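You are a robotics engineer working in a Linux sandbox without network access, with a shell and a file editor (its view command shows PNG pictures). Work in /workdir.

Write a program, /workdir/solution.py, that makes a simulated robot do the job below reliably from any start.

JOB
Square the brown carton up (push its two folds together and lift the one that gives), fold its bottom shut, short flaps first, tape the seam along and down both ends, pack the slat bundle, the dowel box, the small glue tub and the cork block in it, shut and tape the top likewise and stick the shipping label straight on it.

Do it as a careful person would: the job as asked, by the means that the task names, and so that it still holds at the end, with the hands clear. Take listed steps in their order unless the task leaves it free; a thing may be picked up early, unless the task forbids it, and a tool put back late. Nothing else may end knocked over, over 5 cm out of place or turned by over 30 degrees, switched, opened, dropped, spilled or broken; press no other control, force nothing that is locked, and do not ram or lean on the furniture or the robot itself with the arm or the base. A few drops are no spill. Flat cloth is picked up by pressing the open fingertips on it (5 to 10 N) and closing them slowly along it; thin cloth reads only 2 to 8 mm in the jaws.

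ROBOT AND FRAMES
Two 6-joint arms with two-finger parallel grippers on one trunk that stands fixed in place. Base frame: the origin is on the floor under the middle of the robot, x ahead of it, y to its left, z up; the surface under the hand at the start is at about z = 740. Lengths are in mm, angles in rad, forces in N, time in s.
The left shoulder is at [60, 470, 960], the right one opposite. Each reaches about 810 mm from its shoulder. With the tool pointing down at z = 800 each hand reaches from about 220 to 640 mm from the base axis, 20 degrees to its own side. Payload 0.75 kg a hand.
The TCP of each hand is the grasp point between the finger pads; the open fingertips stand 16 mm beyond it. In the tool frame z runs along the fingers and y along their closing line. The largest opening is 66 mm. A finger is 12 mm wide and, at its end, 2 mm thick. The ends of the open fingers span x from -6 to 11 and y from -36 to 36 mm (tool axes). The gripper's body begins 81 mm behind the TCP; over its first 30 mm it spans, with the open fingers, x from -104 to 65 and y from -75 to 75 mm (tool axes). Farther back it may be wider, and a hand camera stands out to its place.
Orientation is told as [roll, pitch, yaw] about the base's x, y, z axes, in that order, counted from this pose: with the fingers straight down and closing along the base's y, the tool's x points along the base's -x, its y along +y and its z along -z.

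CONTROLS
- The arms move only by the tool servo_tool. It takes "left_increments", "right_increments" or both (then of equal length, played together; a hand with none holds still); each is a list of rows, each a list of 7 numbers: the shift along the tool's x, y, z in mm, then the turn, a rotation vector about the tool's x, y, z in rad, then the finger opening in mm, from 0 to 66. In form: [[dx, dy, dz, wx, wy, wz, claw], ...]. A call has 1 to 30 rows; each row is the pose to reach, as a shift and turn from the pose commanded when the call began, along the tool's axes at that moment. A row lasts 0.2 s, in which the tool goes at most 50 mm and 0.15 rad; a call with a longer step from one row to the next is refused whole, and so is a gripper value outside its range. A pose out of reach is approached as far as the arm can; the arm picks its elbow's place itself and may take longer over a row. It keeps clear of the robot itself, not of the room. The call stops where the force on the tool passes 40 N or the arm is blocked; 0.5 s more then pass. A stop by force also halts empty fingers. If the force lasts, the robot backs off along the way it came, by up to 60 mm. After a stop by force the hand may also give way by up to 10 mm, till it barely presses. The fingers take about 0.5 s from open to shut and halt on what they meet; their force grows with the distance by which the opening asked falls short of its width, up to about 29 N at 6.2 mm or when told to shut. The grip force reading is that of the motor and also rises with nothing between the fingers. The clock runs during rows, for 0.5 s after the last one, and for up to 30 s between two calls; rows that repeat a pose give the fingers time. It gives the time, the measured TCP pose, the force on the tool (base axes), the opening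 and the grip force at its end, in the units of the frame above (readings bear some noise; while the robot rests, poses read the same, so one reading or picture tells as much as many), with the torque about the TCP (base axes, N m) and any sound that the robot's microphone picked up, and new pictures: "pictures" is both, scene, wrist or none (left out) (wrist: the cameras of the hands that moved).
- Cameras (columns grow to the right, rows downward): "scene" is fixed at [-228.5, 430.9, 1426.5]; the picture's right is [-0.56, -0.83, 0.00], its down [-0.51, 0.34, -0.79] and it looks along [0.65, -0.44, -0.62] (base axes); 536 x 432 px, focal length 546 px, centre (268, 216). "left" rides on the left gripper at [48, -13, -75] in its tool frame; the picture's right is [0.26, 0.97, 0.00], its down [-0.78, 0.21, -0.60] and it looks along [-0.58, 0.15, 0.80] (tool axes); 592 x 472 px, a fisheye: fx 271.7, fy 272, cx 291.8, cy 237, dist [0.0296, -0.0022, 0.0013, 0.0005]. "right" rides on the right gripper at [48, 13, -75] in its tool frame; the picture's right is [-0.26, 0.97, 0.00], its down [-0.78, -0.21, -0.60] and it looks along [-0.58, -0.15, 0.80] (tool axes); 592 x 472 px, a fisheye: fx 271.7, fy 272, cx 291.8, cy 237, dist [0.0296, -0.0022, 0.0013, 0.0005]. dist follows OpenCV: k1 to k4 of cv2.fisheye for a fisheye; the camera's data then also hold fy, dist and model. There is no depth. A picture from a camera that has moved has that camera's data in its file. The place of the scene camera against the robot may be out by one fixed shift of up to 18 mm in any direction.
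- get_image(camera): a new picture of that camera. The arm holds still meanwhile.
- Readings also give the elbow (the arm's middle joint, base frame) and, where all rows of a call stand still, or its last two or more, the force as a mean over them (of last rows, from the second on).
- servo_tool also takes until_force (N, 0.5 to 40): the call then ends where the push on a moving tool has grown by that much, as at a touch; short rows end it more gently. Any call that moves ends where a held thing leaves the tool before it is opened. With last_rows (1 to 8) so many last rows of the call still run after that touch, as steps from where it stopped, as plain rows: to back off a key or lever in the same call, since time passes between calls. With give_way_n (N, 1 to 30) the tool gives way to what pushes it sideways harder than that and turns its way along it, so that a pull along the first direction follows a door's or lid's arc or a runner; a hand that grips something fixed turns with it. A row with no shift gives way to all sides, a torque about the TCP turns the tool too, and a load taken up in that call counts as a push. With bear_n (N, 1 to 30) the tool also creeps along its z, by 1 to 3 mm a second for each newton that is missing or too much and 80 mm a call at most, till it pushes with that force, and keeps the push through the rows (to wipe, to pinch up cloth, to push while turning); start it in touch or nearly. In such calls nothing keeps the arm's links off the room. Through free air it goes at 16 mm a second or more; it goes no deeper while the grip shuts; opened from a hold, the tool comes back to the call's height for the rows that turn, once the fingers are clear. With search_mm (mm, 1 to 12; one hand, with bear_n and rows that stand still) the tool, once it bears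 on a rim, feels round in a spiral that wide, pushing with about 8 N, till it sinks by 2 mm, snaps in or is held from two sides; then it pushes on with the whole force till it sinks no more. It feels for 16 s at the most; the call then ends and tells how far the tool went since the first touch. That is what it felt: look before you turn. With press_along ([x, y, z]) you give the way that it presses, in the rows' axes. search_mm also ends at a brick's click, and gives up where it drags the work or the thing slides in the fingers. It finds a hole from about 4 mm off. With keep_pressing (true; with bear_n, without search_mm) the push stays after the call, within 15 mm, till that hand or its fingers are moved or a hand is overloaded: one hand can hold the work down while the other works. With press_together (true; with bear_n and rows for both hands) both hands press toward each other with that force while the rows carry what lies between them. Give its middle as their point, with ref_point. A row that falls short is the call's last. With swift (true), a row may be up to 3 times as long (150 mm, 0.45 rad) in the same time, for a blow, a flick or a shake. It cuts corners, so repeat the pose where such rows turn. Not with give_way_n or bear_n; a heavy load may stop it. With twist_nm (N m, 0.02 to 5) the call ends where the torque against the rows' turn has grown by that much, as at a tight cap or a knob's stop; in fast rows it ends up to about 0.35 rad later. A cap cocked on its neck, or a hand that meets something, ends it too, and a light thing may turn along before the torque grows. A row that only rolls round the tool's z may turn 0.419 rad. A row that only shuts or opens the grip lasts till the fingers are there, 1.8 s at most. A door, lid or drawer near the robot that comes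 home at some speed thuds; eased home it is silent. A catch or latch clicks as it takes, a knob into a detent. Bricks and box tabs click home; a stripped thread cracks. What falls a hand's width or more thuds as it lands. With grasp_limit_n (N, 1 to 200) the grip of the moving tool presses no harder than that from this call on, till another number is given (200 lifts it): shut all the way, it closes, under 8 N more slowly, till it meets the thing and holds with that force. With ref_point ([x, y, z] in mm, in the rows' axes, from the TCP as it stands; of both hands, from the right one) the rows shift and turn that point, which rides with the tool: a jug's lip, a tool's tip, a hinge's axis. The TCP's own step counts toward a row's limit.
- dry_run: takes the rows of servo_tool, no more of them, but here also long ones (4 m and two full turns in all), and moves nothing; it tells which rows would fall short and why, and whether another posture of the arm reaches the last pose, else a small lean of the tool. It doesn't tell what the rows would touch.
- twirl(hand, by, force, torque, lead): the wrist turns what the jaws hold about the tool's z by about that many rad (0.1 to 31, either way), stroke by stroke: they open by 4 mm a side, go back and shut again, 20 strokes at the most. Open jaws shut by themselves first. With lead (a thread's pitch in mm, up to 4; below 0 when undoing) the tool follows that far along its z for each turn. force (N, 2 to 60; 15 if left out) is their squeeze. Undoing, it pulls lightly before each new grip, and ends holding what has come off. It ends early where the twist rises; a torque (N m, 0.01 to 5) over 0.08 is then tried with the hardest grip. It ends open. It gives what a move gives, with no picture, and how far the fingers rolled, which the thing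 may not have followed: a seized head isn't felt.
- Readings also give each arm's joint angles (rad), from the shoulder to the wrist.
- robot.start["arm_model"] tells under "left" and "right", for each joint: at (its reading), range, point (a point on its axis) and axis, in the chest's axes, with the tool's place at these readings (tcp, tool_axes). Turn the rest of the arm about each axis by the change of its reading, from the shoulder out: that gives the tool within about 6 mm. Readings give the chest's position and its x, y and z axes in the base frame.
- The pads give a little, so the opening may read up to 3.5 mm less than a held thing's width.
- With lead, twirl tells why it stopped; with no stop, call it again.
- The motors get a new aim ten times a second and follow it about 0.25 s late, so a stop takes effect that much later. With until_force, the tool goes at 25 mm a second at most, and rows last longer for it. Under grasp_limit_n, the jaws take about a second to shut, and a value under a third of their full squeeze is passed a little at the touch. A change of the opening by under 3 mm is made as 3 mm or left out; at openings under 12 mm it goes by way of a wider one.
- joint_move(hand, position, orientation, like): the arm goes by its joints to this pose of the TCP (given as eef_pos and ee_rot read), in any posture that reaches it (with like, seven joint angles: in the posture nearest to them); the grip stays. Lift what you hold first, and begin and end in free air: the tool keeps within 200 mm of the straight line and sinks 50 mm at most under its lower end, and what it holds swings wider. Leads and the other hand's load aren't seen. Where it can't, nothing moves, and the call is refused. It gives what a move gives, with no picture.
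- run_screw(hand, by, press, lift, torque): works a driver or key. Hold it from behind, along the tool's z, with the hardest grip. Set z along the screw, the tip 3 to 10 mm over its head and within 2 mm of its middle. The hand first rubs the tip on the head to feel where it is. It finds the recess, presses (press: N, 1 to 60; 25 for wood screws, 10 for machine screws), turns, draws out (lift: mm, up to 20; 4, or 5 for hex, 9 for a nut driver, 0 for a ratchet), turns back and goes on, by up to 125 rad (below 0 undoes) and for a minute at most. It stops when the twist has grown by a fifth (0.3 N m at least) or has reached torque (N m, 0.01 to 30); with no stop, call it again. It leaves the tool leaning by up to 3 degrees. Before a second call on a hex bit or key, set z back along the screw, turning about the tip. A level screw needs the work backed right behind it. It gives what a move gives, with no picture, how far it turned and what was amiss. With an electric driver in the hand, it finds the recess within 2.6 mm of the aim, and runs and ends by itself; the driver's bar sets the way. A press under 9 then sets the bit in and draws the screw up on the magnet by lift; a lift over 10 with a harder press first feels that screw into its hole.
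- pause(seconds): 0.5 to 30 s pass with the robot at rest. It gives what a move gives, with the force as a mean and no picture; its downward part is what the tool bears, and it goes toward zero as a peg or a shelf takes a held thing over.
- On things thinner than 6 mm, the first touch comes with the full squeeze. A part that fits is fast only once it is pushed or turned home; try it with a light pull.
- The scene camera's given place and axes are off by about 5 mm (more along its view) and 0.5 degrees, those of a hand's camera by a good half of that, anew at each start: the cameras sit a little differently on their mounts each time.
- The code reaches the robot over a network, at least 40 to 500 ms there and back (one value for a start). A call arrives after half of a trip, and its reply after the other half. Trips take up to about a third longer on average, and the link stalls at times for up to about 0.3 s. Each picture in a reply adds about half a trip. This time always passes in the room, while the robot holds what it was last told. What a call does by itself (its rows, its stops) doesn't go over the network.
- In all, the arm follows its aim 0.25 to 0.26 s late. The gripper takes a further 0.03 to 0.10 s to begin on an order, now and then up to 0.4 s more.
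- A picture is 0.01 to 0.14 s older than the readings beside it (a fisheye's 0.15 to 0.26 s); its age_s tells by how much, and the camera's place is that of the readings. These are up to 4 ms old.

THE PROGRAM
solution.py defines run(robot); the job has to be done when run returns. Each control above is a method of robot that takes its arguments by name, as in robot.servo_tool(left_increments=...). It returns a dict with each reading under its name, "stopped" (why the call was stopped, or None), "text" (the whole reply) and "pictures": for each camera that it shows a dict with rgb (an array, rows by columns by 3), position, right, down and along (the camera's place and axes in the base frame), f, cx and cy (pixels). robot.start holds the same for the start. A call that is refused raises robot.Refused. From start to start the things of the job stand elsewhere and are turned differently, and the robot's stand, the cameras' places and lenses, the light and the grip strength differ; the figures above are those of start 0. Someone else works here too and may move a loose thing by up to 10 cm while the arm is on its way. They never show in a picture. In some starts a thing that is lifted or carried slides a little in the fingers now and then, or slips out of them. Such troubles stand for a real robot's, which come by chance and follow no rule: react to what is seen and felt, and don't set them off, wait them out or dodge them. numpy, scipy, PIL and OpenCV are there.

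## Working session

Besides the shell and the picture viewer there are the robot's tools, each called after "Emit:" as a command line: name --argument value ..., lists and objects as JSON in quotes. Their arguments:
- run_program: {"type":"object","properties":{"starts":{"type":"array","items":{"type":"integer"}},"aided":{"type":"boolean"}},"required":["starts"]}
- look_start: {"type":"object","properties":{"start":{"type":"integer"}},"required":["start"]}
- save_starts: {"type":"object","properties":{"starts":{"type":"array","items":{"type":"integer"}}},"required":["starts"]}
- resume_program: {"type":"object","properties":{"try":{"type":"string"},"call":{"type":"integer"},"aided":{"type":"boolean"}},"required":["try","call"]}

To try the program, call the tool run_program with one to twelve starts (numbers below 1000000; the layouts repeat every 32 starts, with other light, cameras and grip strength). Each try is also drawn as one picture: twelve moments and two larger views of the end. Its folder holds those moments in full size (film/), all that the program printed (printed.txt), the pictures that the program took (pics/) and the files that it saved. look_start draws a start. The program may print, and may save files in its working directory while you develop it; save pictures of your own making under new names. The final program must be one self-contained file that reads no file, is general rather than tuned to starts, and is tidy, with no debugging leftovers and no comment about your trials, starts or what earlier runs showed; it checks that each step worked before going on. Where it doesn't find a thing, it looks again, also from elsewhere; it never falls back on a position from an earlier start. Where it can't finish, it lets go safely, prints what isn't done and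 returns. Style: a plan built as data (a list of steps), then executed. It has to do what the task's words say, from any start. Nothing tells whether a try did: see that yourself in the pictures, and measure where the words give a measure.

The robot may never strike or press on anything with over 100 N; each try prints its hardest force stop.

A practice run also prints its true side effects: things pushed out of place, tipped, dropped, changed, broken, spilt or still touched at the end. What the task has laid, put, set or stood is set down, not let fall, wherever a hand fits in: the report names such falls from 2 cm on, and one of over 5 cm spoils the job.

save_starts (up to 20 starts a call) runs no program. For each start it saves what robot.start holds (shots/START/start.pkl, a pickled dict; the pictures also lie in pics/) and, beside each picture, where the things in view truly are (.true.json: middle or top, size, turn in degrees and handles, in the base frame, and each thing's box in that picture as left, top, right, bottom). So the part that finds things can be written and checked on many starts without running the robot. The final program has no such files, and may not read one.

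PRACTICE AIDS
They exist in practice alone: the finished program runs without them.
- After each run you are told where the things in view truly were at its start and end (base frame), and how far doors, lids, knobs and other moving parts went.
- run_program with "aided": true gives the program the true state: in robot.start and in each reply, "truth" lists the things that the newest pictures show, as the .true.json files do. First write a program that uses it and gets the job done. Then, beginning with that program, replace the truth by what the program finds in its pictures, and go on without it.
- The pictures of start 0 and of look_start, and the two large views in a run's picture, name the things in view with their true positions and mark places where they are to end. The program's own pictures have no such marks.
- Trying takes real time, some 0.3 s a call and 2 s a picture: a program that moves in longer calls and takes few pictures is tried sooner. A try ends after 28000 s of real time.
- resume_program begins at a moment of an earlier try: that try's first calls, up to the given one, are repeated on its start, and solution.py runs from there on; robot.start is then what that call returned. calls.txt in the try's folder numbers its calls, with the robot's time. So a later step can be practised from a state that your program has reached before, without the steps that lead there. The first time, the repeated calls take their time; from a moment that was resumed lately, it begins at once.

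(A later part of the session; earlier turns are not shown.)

```bash
cd /workdir && ls -la . src dev && wc -l src/*.py dev/*.py
```

```text
.:
total 328
drwxr-xr-x 10 agent agent   4096 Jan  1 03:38 .
drwxr-xr-x 22 root  root    4096 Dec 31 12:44 ..
drwxr-xr-x  2 agent agent   4096 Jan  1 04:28 __pycache__
-rw-r--r--  1 agent agent   3004 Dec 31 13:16 cal1.py
-rw-r--r--  1 agent agent   3983 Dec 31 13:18 cal2.py
-rw-r--r--  1 agent agent   2454 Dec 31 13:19 cal3.py
-rw-r--r--  1 agent agent   2960 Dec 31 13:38 cal4.py
-rw-r--r--  1 agent agent   2688 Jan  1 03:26 cal5.py
-rw-r--r--  1 agent agent   1681 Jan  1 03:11 cols.py
-rwxr-xr-x  1 agent agent    287 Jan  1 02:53 da.sh
-rw-r--r--  1 agent agent   2698 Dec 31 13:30 design.py
-rw-r--r--  1 agent agent   1896 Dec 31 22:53 design2.py
-rw-r--r--  1 agent agent    805 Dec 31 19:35 design3.py
drwxr-xr-x  2 agent agent   4096 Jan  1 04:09 dev
-rw-r--r--  1 agent agent   2175 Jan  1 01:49 dry.py
-rw-r--r--  1 agent agent   4400 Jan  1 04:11 dryall.py
-rw-r--r--  1 agent agent   7803 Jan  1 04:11 extra.json
-rw-r--r--  1 agent agent   1831 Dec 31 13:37 id1.py
-rwxr-xr-x  1 agent agent    145 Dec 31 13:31 mk.sh
-rw-r--r--  1 agent agent    747 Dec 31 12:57 mont.py
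-rwxr-xr-x  1 agent agent    154 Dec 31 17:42 o.sh
-rw-r--r--  1 agent agent   4726 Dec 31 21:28 o2.py
-rw-r--r--  1 agent agent  44098 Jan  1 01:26 ob.pkl
-rw-r--r--  1 agent agent   1026 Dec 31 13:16 off.py
-rw-r--r--  1 agent agent   1302 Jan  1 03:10 ortho.py
-rwxr-xr-x  1 agent agent    152 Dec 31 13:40 out.sh
drwxr-xr-x  2 agent agent   4096 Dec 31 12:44 pics
-rw-r--r--  1 agent agent   1330 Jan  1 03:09 plane.py
-rw-r--r--  1 agent agent   1611 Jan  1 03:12 pt1.py
-rw-r--r--  1 agent agent   1010 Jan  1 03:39 pt2.py
-rw-r--r--  1 agent agent   1510 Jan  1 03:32 pt2d.py
-rwxr-xr-x  1 agent agent     75 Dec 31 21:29 py
drwxr-xr-x 88 agent agent   4096 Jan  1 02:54 runs
drwxr-xr-x 34 agent agent   4096 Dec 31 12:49 shots
-rw-r--r--  1 agent agent 103596 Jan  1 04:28 solution.py
drwxr-xr-x  2 agent agent   4096 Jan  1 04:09 src
drwxr-xr-x  3 agent agent   4096 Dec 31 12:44 start0
-rw-r--r--  1 agent agent    344 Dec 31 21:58 sub.py
-rw-r--r--  1 agent agent   1322 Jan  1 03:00 tipfit.py
drwxr-xr-x  2 agent agent   4096 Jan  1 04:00 v

dev:
total 132
drwxr-xr-x  2 agent agent 4096 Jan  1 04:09 .
drwxr-xr-x 10 agent agent 4096 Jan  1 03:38 ..
-rw-r--r--  1 agent agent 5125 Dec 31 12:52 base.py
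-rw-r--r--  1 agent agent 5252 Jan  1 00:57 devtools.py
-rw-r--r--  1 agent agent 1237 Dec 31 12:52 e1.py
-rw-r--r--  1 agent agent  661 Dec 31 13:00 e2.py
-rw-r--r--  1 agent agent 1952 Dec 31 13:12 e3.py
-rw-r--r--  1 agent agent 4245 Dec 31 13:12 kin.py
-rw-r--r--  1 agent agent 6524 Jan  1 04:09 rep.py
-rw-r--r--  1 agent agent 5676 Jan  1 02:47 stubs.py
-rw-r--r--  1 agent agent 4722 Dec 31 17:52 x0.py
-rw-r--r--  1 agent agent 1881 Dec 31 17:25 x1.py
-rw-r--r--  1 agent agent 2331 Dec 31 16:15 x1_square.py
-rw-r--r--  1 agent agent 2589 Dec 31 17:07 x1_squeeze.py
-rw-r--r--  1 agent agent 1881 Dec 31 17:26 x1_stand.py
-rw-r--r--  1 agent agent 2521 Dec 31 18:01 x2.py
-rw-r--r--  1 agent agent 5432 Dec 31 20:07 x3.py
-rw-r--r--  1 agent agent 4268 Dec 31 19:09 x3_tape.py
-rw-r--r--  1 agent agent 2203 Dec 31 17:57 x4.py
-rw-r--r--  1 agent agent 2203 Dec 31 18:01 x4_long.py
-rw-r--r--  1 agent agent 3752 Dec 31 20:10 x5.py
-rw-r--r--  1 agent agent 3752 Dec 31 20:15 x5_tape.py
-rw-r--r--  1 agent agent 2330 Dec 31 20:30 x6.py
-rw-r--r--  1 agent agent   21 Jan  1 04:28 y1.py
-rw-r--r--  1 agent agent 1379 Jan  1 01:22 y2.py

src:
total 120
drwxr-xr-x  2 agent agent  4096 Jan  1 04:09 .
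drwxr-xr-x 10 agent agent  4096 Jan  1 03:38 ..
-rw-r--r--  1 agent agent  2693 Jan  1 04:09 a_geom.py
-rw-r--r--  1 agent agent 13590 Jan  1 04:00 b_robot.py
-rw-r--r--  1 agent agent  5424 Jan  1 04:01 c_view.py
-rw-r--r--  1 agent agent  7829 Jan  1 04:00 d_plan.py
-rw-r--r--  1 agent agent  4254 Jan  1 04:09 e_things.py
-rw-r--r--  1 agent agent 12416 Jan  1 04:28 f_moves.py
-rw-r--r--  1 agent agent 10222 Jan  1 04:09 g_sight.py
-rw-r--r--  1 agent agent  5518 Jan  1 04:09 h_state.py
-rw-r--r--  1 agent agent 27321 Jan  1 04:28 i_steps.py
-rw-r--r--  1 agent agent  2532 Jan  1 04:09 j_main.py
   126 src/a_geom.py
   276 src/b_robot.py
   117 src/c_view.py
   178 src/d_plan.py
    85 src/e_things.py
   237 src/f_moves.py
   192 src/g_sight.py
   108 src/h_state.py
   596 src/i_steps.py
    69 src/j_main.py
    86 dev/base.py
    88 dev/devtools.py
    21 dev/e1.py
    13 dev/e2.py
    33 dev/e3.py
    72 dev/kin.py
    91 dev/rep.py
    71 dev/stubs.py
    73 dev/x0.py
    26 dev/x1.py
    36 dev/x1_square.py
    32 dev/x1_squeeze.py
    26 dev/x1_stand.py
    36 dev/x2.py
    83 dev/x3.py
    64 dev/x3_tape.py
    27 dev/x4.py
    27 dev/x4_long.py
    54 dev/x5.py
    54 dev/x5_tape.py
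    27 dev/x6.py
     1 dev/y1.py
    16 dev/y2.py
  3041 total
```

```bash
cd /workdir && cat src/a_geom.py src/b_robot.py src/c_view.py
```

```text
"""Squares up, tapes, packs, shuts and labels a carton with two arms.

Lengths are in mm and all poses are 4 x 4 matrices in the robot's base frame.
"""
import itertools
import re
from functools import partial

import cv2
import numpy as np
from scipy.optimize import least_squares

X, Y, Z = np.eye(3)
DOWN = np.diag([-1.0, 1.0, -1.0])


class Failure(Exception):
    """A step cannot be completed."""


class Refusal(Failure):
    """The robot did not accept a call."""


class Slip(Failure):
    """What a hand held has left it."""


# ---------------------------------------------------------------- geometry

def vec(*a):
    return np.array(a, float)


def norm(v):
    return np.linalg.norm(v, axis=-1)


def unit(v):
    v = np.asarray(v, float)
    return v / np.maximum(norm(v), 1e-12)[..., None]


def wrap(a, period=2 * np.pi):
    return (a + period / 2) % period - period / 2


def cosd(a):
    return np.cos(np.radians(a))


def sind(a):
    return np.sin(np.radians(a))


def from_rotvec(w):
    return cv2.Rodrigues(np.asarray(w, float))[0]


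def rotvec(R):
    return cv2.Rodrigues(np.ascontiguousarray(R[:3, :3]))[0].ravel()


def rot(axis, degrees):
    return from_rotvec(unit(axis) * np.radians(degrees))


def pose(p=(0, 0, 0), R=np.eye(3)):
    T = np.eye(4)
    T[:3, :3], T[:3, 3] = R, p
    return T


def shift(*p):
    return pose(np.hstack(p))


def turn(axis, degrees, about=(0, 0, 0)):
    R = rot(axis, degrees)
    return pose(about - R @ about, R)


def nudge(x):
    """A small motion: three shifts in mm and three turns in degrees."""
    return pose(x[:3], from_rotvec(np.radians(x[3:6])))


def inv(T):
    return pose(-T[:3, :3].T @ T[:3, 3], T[:3, :3].T)


def apply(T, P):
    return np.asarray(P, float) @ T[:3, :3].T + T[:3, 3]


def blend(A, B, t):
    w = rotvec(A[:3, :3].T @ B[:3, :3])
    return pose(A[:3, 3] + t * (B[:3, 3] - A[:3, 3]), A[:3, :3] @ from_rotvec(w * t))


def gap(A, B):
    """Distance and angle (degrees) between two poses."""
    return norm(A[:3, 3] - B[:3, 3]), np.degrees(norm(rotvec(inv(A) @ B)))


def axes(z, x=None, y=None):
    """The rotation with this z axis whose x (or y) axis is nearest to the one given."""
    z = unit(z)
    y = unit(np.cross(z, x)) if y is None else unit(np.cross(z, np.cross(y, z)))
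    return np.c_[np.cross(y, z), y, z]


def heading(v):
    return np.degrees(np.arctan2(v[1], v[0]))


def planar(x, y, yaw, z=0.0):
    return pose((x, y, z), rot(Z, yaw))


def padded(lists):
    """The lists, brought to one length by repeating their last entries."""
    lists = list(map(list, lists))
    return [entries + entries[-1:] * (max(map(len, lists)) - len(entries)) for entries in lists]


# ---------------------------------------------------------------- robot

TIP = 16.0


def tip_at(p, R):
    """The tool pose that puts the fingertips' midpoint at p."""
    return pose(p, R) @ shift(0, 0, -TIP)


class Arm:
    """Kinematics, calibration and the commanded and measured state of one arm."""

    JOINTS = [0, 1, 3, 4, 5, 6]
    SAG = vec(0.7, 0.15, 0.165, 0.7, 0.45, 3.0)  # degrees per N m
    FRICTION = vec(0.29, 0.15, 0.34, 0.11, 0.03, 0.22)  # degrees
    LOAD_FRICTION = vec(0, 0.075, 0.035, 0, 0.15, 0)  # degrees per N m

    def __init__(self, name, start):
        self.name, self.side = name, 1 if name == "left" else -1
        model = start["arm_model"][name]
        at, points, dirs, self.limits = (np.array(model[k], float)[self.JOINTS]
                                         for k in ("at", "point", "axis", "range"))
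        self.shoulder = points[1] + np.round(start["chest position"])
        upper = points[2] - points[1]
        self.upper, self.fore = norm(upper), norm(points[4] - points[2])
        self.hand = norm(model["tcp"] - points[4])
        self.crank = np.arctan2(upper @ np.cross(dirs[1], Z), upper[2]) - at[1]
        s = np.sign(dirs[0, 2])
        self.signs = vec(s, 1, 1, s, 1, s)
        self.offset, self.rise = np.zeros(6), 0 * Z
        self.read(start)
        self.mount = inv(self.reading) @ camera_pose(start["pictures"][name])
        self.mount_error = np.eye(4)
        self.load, self.cargo = (0.0, vec(0, 0, 0)), np.zeros((0, 4))
        self.opening = float(np.clip(self.width, 0, 66))
        self.resync()

    def read(self, reply):
        get = lambda key: np.array(reply[f"{self.name}_{key}"], float)
        roll, pitch, yaw = np.degrees(get("ee_rot"))
        self.reading = pose(get("eef_pos") + self.rise, rot(Z, yaw) @ rot(Y, pitch) @ rot(X, roll) @ DOWN)
        self.joints = get("joint angles")[self.JOINTS]
        self.force, self.torque = get("contact_force"), get("ft_torque")
        self.width, self.squeeze = float(get("width")), float(get("gripper_force"))

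    def resync(self):
        """Takes the place where the arm is as the place where it is meant to be."""
        self.q, self.aim = self.joints + self.offset, self.now
        self.trim, self.drag, self.sent = np.zeros(6), np.zeros(6), self.q
        self.command, self.synced = self.reading, False
        self.push = np.zeros(3)

    def motor_pose(self, q):
        """The pose to ask for so that, sagging and dragging, the joints come to q."""
        T, points, dirs = self.chain(q)
        masses = ((1, 0.8, 0.3 * points[1] + 0.7 * points[2]), (2, 0.73, 0.37 * points[2] + 0.63 * points[4]),
                  (5, 0.7, apply(T, (-10, 0, -110))), (5, self.load[0], apply(T, self.load[1])))
        weight = np.zeros(6)
        for last, kg, centre in masses:
            lever = (centre - points)[:last + 1]
            weight[:last + 1] += 0.00981 * kg * (lever[:, 0] * dirs[:last + 1, 1] - lever[:, 1] * dirs[:last + 1, 0])
        weight -= 0.001 * (np.cross(apply(T, Z * TIP) - points, self.push) * dirs).sum(1)
        q = q + self.trim
        self.drag, self.sent = np.clip(self.drag + (q - self.sent) / 0.001, -1, 1), q
        friction = (self.FRICTION + self.LOAD_FRICTION * abs(weight)) * self.drag
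        return self.fk(q - self.offset + np.radians(friction - self.SAG * weight))

    def corrected(self, reading, joints, offset):
        return self.fk(joints + offset) @ inv(self.fk(joints)) @ reading

    @property
    def now(self):
        return self.corrected(self.reading, self.joints, self.offset)

    def chain(self, q):
        """The tool pose, a point on each joint's axis and these axes."""
        R, p, points, dirs = np.eye(3), self.shoulder, [], []
        links = (0 * Z, self.upper * vec(np.sin(self.crank), 0, np.cos(self.crank)),
                 0 * Z, self.fore * Z, 0 * Z, self.hand * Z)
        for angle, sign, about_z, link in zip(q * self.signs, self.signs, (1, 0, 0, 1, 0, 1), links):
            c, s = np.cos(angle), np.sin(angle)
            points.append(p)
            dirs.append(R[:, 1 + about_z] * sign)
            R = R @ (((c, -s, 0), (s, c, 0), (0, 0, 1)) if about_z else ((c, 0, s), (0, 1, 0), (-s, 0, c)))
            p = p + R @ link
        return pose(p, R), np.array(points), np.array(dirs)

    def fk(self, q):
        return self.chain(q)[0]

    def jacobian(self, q):
        T, points, dirs = self.chain(q)
        return T, np.r_[np.cross(dirs, T[:3, 3] - points).T, dirs.T]

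    def slack(self, q):
        """How far (rad) the nearest joint is from its limit."""
        return min((q - self.offset - self.limits[:, 0]).min(), (self.limits[:, 1] - q + self.offset).min())

    def postures(self, T):
        """All joint angles within the limits that reach this pose."""
        w = T[:3, 3] - T[:3, 2] * self.hand - self.shoulder
        c = (w @ w - self.upper ** 2 - self.fore ** 2) / (2 * self.upper * self.fore)
        if abs(c) > 1:
            return []
        bend, waist = np.arccos(c), np.arctan2(w[1], w[0])
        lean = np.arctan2(np.hypot(w[0], w[1]), w[2]) - np.arctan2(self.fore * np.sin(bend), self.upper + self.fore * c)
        M = (from_rotvec(Z * waist) @ from_rotvec(Y * (lean + bend))).T @ T[:3, :3]
        a, b, d = np.arctan2(M[1, 2], M[0, 2]), np.arccos(np.clip(M[2, 2], -1, 1)), np.arctan2(M[2, 1], -M[2, 0])
        found = [vec(waist, lean - self.crank, bend + self.crank, *wrist) * self.signs
                 for wrist in ((a, b, d), (wrap(a + np.pi), -b, wrap(d + np.pi)))]
        return [q for q in found if self.slack(q) > 0]

    def follow(self, T, q):
        """The joint angles for a pose close to that of q."""
        weights = vec(1, 1, 1, 200, 200, 200)
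        for _ in range(30):
            at, J = self.jacobian(q)
            miss = np.r_[T[:3, 3] - at[:3, 3], rotvec(T[:3, :3] @ at[:3, :3].T)] * weights
            if norm(miss) < 0.2:
                break
            J = J * weights[:, None]
            q = q + np.linalg.solve(J.T @ J + 30 * np.eye(6), J.T @ miss)
        if norm(miss) > 3 or self.slack(q) < 0:
            raise Failure(f"the {self.name} hand cannot reach {T[:3, 3].round()} {q.round(2)}")
        return q

    def line(self, q, T, steps):
        qs, start = [q], self.fk(q)
        for t in steps:
            qs.append(self.follow(blend(start, T, t), qs[-1]))
        return qs


class Robot:
    """Moves both arms to true poses and takes pictures whose cameras are placed truly."""

    def __init__(self, link):
        self.link, self.heard = link, ""
        self.left, self.right = Arm("left", link.start), Arm("right", link.start)
        self.arms = (self.left, self.right)
        self.scene_pose = camera_pose(link.start["pictures"]["scene"])

    def other(self, arm):
        return self.right if arm is self.left else self.left

    def call(self, control, **arguments):
        try:
            reply = getattr(self.link, control)(**arguments)
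        except self.link.Refused as refusal:
            raise Refusal(str(refusal)) from refusal
        self.heard += "".join(line for line in reply["text"].splitlines() if line.startswith("heard"))
        if "left_eef_pos" in reply:
            for arm in self.arms:
                arm.read(reply)
        return reply

    def look(self, arm=None):
        name = arm.name if arm else "scene"
        picture = self.call("get_image", camera=name)["pictures"][name]
        if arm is None:
            return View(picture, self.scene_pose)
        reading = shift(arm.rise) @ camera_pose(picture)
        return View(picture, arm.corrected(reading, arm.joints, arm.offset) @ arm.mount_error, arm, reading)

    def level(self, rise):
        """From now on adds this shift to all places of the arms and the cameras."""
        self.scene_pose = shift(rise) @ self.scene_pose
        for arm in self.arms:
            arm.rise, arm.shoulder = arm.rise + rise, arm.shoulder + rise
            arm.reading, arm.command, arm.aim = shift(rise) @ (arm.reading, arm.command, arm.aim)

    def stop_of(self, reply):
        """Raises if a call was stopped, unless only a flap left the gap between the fingers of an empty hand."""
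        stopped = reply["stopped"] or ("out of reach" if "out of reach" in reply["text"] else "")
        if stopped and not any(f"({arm.name} hand): the held thing" in stopped for arm in self.arms if not arm.load[0]):
            for arm in self.arms:
                arm.resync()
            raise (Slip if "the held thing" in stopped else Failure)(stopped)
        return stopped

    def jump(self, arm, q):
        """Moves by an absolute order, after which the commanded pose is known exactly."""
        arm.trim = np.zeros(6)
        T = arm.motor_pose(q)
        R = T[:3, :3] @ DOWN
        angles = vec(np.arctan2(R[2, 1], R[2, 2]), -np.arcsin(R[2, 0]), np.arctan2(R[1, 0], R[0, 0]))
        reply = self.call("joint_move", hand=arm.name, position=(T[:3, 3] - arm.rise).tolist(),
                          orientation=angles.tolist(), like=np.insert(q, 2, 0).tolist())
        arm.command, arm.q, arm.aim, arm.synced = T, q, arm.fk(q), True
        if self.stop_of(reply):
            self.sync(self.other(arm), arm)

    def sync(self, *arms):
        """Restores the commanded poses, which a stop has changed."""
        for arm in arms:
            try:
                self.jump(arm, arm.q)
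            except Refusal:
                arm.command, arm.synced = arm.reading, True

    def play(self, tracks, **options):
        """Runs rows of (joint angles, opening, push) for one or both arms."""
        tracks = dict(zip(tracks, padded(tracks.values())))
        self.sync(*(arm for arm in tracks if not arm.synced))
        while any(tracks.values()):
            arguments, ends, done = dict(options), {}, 30
            for arm, rows in tracks.items():
                increments = arguments[arm.name + "_increments"] = []
                for arm.q, arm.opening, arm.push in rows[:done]:
                    ends[arm] = arm.motor_pose(arm.q)
                    step = inv(arm.command) @ ends[arm]
                    increments.append([*step[:3, 3].tolist(), *rotvec(step).tolist(), float(arm.opening)])
            reply = self.call("servo_tool", **arguments)
            for arm in tracks:
                arm.command, arm.aim = ends[arm], arm.fk(arm.q)
            if self.stop_of(reply):
                row = re.search(r"row (\d+)", reply["stopped"])
                done = max(min(int(row[1]) if row else done, len(increments)) - 1, 0)
                for arm, rows in tracks.items():
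                    arm.q, arm.opening, arm.push = rows[done]
                self.sync(*self.arms)
            tracks = {arm: rows[done:] for arm, rows in tracks.items()}

    def move(self, paths, step=30.0, hold=0, **options):
        """Moves along straight lines through waypoints: a pose, an opening, a push (N) or a tuple of these."""
        tracks = {arm: [(arm.q, arm.opening, arm.push)] for arm in paths}
        for waypoints in zip(*padded(paths.values())):
            legs, n = {}, 1
            for arm, waypoint in zip(paths, waypoints):
                q, opening, push = tracks[arm][-1]
                goal = [opening, push, arm.fk(q)]
                for part in waypoint if isinstance(waypoint, tuple) else (waypoint,):
                    goal[np.ndim(part)] = part
                lengths = vec(*gap(arm.fk(q), goal[2]), norm(goal[1] - push)) / (step, min(6.0, step / 2), 3)
                legs[arm], n = goal, max(n, int(np.ceil(lengths.max() - 0.05)))
            while True:
                steps = np.arange(1, n + 1) / n
                qs = {arm: arm.line(tracks[arm][-1][0], goal[2], steps) for arm, goal in legs.items()}
                if n > 100 or max(abs(np.diff(q, axis=0)).max() for q in qs.values()) < 0.2:
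                    break
                n *= 2
            for arm, (opening, push, _) in legs.items():
                before = tracks[arm][-1][2]
                tracks[arm] += [(q, opening, before + t * (push - before)) for q, t in zip(qs[arm][1:], steps)]
        return self.play({arm: rows[1:] + rows[-1:] * hold for arm, rows in tracks.items()}, **options)

    def go(self, arm, *waypoints, **options):
        return self.move({arm: waypoints}, **options)

    def swing(self, routes, hold=0, step=34.0):
        """Moves by the joints through lists of joint angles."""
        tracks = {}
        for arm, route in routes.items():
            rows, q = [], arm.q
            for goal in route:
                samples = [arm.fk(q + (goal - q) * t) for t in np.linspace(0, 1, 11)]
                worst = np.max([gap(a, b) for a, b in zip(samples, samples[1:])], axis=0) * 10
                n = int(max(worst[0] / step, worst[1] / 6.0, abs(goal - q).max() / 0.14)) + 1
                rows += [(q + (goal - q) * i / n, arm.opening, arm.push) for i in range(1, n + 1)]
                q = goal
            tracks[arm] = rows + rows[-1:] * hold
        return self.play(tracks)

    def settle(self, *arms, within=1.5):
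        """Trims the commands until the soft joints hold the tools where they are meant to be."""
        for _ in range(4):
            off = [arm for arm in arms if max(gap(arm.now, arm.aim) / vec(1, 0.7)) > within]
            if not off:
                break
            for arm in off:
                miss = arm.q - arm.follow(arm.now, arm.q)
                arm.trim = np.clip(arm.trim + miss, -0.06, 0.06)
            self.play({arm: [(arm.q, arm.opening, arm.push)] * 2 for arm in off})


# ---------------------------------------------------------------- cameras

def camera_pose(picture):
    R = np.c_[picture["right"], picture["down"], picture["along"]]
    return pose(picture["position"], from_rotvec(rotvec(R)))


class View:
    """A picture together with its camera's lens and pose."""

    def __init__(self, picture, T, arm=None, reading=None):
        self.rgb, self.T, self.arm = np.asarray(picture["rgb"], np.uint8), T, arm
        self.focal = vec(picture["f"], picture.get("fy", picture["f"]))
        self.centre = vec(picture["cx"], picture["cy"]) - 0.5
        self.fisheye = np.r_[picture["dist"][::-1], 1] if picture.get("model") == "fisheye" else None
        self.reading, self.joints = reading, arm and arm.joints

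    @property
    def eye(self):
        return self.T[:3, 3]

    def project(self, P):
        q = (np.asarray(P, float) - self.eye) @ self.T[:3, :3]
        if self.fisheye is None:
            scale = 1 / np.maximum(q[..., 2], 1e-3)
        else:
            r = norm(q[..., :2]) + 1e-9
            angle = np.arctan2(r, q[..., 2])
            scale = angle * np.polyval(self.fisheye, angle ** 2) / r
        return self.centre + self.focal * q[..., :2] * scale[..., None]

    def frames(self, P):
        uv = self.project(P)
        return (uv > 0).all(-1) & (uv < self.rgb.shape[1::-1]).all(-1)

    def own_rays(self, uv):
        xy = (np.asarray(uv, float) - self.centre) / self.focal
        r = norm(xy)[..., None] + 1e-9
        angle = np.arctan(r)
        if self.fisheye is not None:
            for _ in range(8):
                angle = r / np.polyval(self.fisheye, angle ** 2)
        return np.concatenate([xy / r * np.sin(angle), np.cos(angle)], -1)

    def rays(self, uv):
        return self.own_rays(uv) @ self.T[:3, :3].T

    def on_plane(self, uv, z):
        v = self.rays(uv)
        return self.eye + v * ((z - self.eye[2]) / v[..., 2])[..., None]

    def features(self):
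        """Rays (camera axes) and descriptors of corners away from the dark robot."""
        dark = (cv2.GaussianBlur(self.rgb, (0, 0), 1).max(2) < 70).astype(np.uint8)
        dark = cv2.dilate(cv2.morphologyEx(dark, cv2.MORPH_OPEN, np.ones((7, 7))), np.ones((13, 13)))
        sift = cv2.SIFT_create(nfeatures=900, contrastThreshold=0.015)
        spots, codes = sift.detectAndCompute(cv2.cvtColor(self.rgb, cv2.COLOR_RGB2GRAY), 1 - dark)
        fine = [i for i, spot in enumerate(spots) if spot.size < 9]
        if len(fine) < 2:
            return np.eye(3), np.zeros((3, 128))
        uv = np.array([spots[i].pt for i in fine]) - 0.25
        return self.own_rays(uv), np.sqrt(codes[fine] / codes[fine].sum(1, keepdims=True))


def match_views(views):
    """Pairs of rays that see the same corner, with the numbers of their views."""
    features = [view.features() for view in views]
    pairs = []
    for i, (rays_i, codes_i) in enumerate(features):
        for j, (rays_j, codes_j) in enumerate(features[:i]):
            likeness = codes_i @ codes_j.T
            best = likeness.argmax(1)
            second, first = np.partition(likeness, -2, axis=1)[:, -2:].T
            mutual = likeness.argmax(0)[best] == np.arange(len(best))
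            good = mutual & (1 - first < 0.5 * (1 - second)) & (first > 0.93)
            pairs += [(i, j, *a, *b) for a, b in zip(rays_i[good], rays_j[best[good]])]
    pairs = np.reshape(pairs, (-1, 8))
    return pairs[:, 0].astype(int), pairs[:, 1].astype(int), pairs[:, 2:5], pairs[:, 5:]


def calibrate(robot, views):
    """Finds joint offsets and camera mounts that make the views agree; gives the count of matches."""
    first, second, rays_a, rays_b = match_views(views)
    spread = np.r_[np.tile([1, 1, 1, 3, 2, 3, 2, 2, 4, 0.25, 0.25, 0.25], 2), 12, 12, 12, 0.5, 0.5, 0.5]

    def place(view, x):
        if view.arm is None:
            return robot.scene_pose @ nudge(x[24:])
        y = x[:12] if view.arm is robot.left else x[12:24]
        return view.arm.corrected(view.reading, view.joints, np.radians(y[:6])) @ nudge(y[6:])

    def misses(x):
        T = np.array([place(view, x) for view in views])
        a = np.einsum("nij,nj->ni", T[first, :3, :3], rays_a)
        b = np.einsum("nij,nj->ni", T[second, :3, :3], rays_b)
        base = T[first, :3, 3] - T[second, :3, 3]
        na, nb = np.cross(base, a), np.cross(base, b)
        return 272 * (na * b).sum(1) / np.sqrt((na ** 2 + nb ** 2).sum(1) + 1)

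    x = np.zeros(len(spread))
    for scale in (20, 10, 5, 3, 2, 1.2, 0.8, 0.6, 0.5, 0.5, 0.5, 0.5):
        miss = misses(x)
        J = np.array([misses(x + 0.01 * e) - miss for e in np.eye(len(x))]).T / 0.01
        JW = J.T / (scale ** 2 + miss ** 2) / 4
        x -= np.linalg.solve(JW @ J + np.diag(spread ** -2.0), JW @ miss + x / spread ** 2)
    agreed = abs(misses(x)) < 0.8
    for view, T in [(view, place(view, x)) for view in views]:
        view.T = T
    robot.scene_pose = robot.scene_pose @ nudge(x[24:])
    for arm, y in zip(robot.arms, (x[:12], x[12:24])):
        arm.q = arm.q - arm.offset + np.radians(y[:6])
        arm.offset, arm.mount_error, arm.aim, arm.sent = np.radians(y[:6]), nudge(y[6:]), arm.fk(arm.q), arm.q
    seen = np.bincount(np.r_[first[agreed], second[agreed]], minlength=len(views))
    print("cal", x.round(2), seen, np.median(abs(miss)))  #dev
    return min(sum(n for n, view in zip(seen, views) if view.arm is arm) for arm in robot.arms)
```

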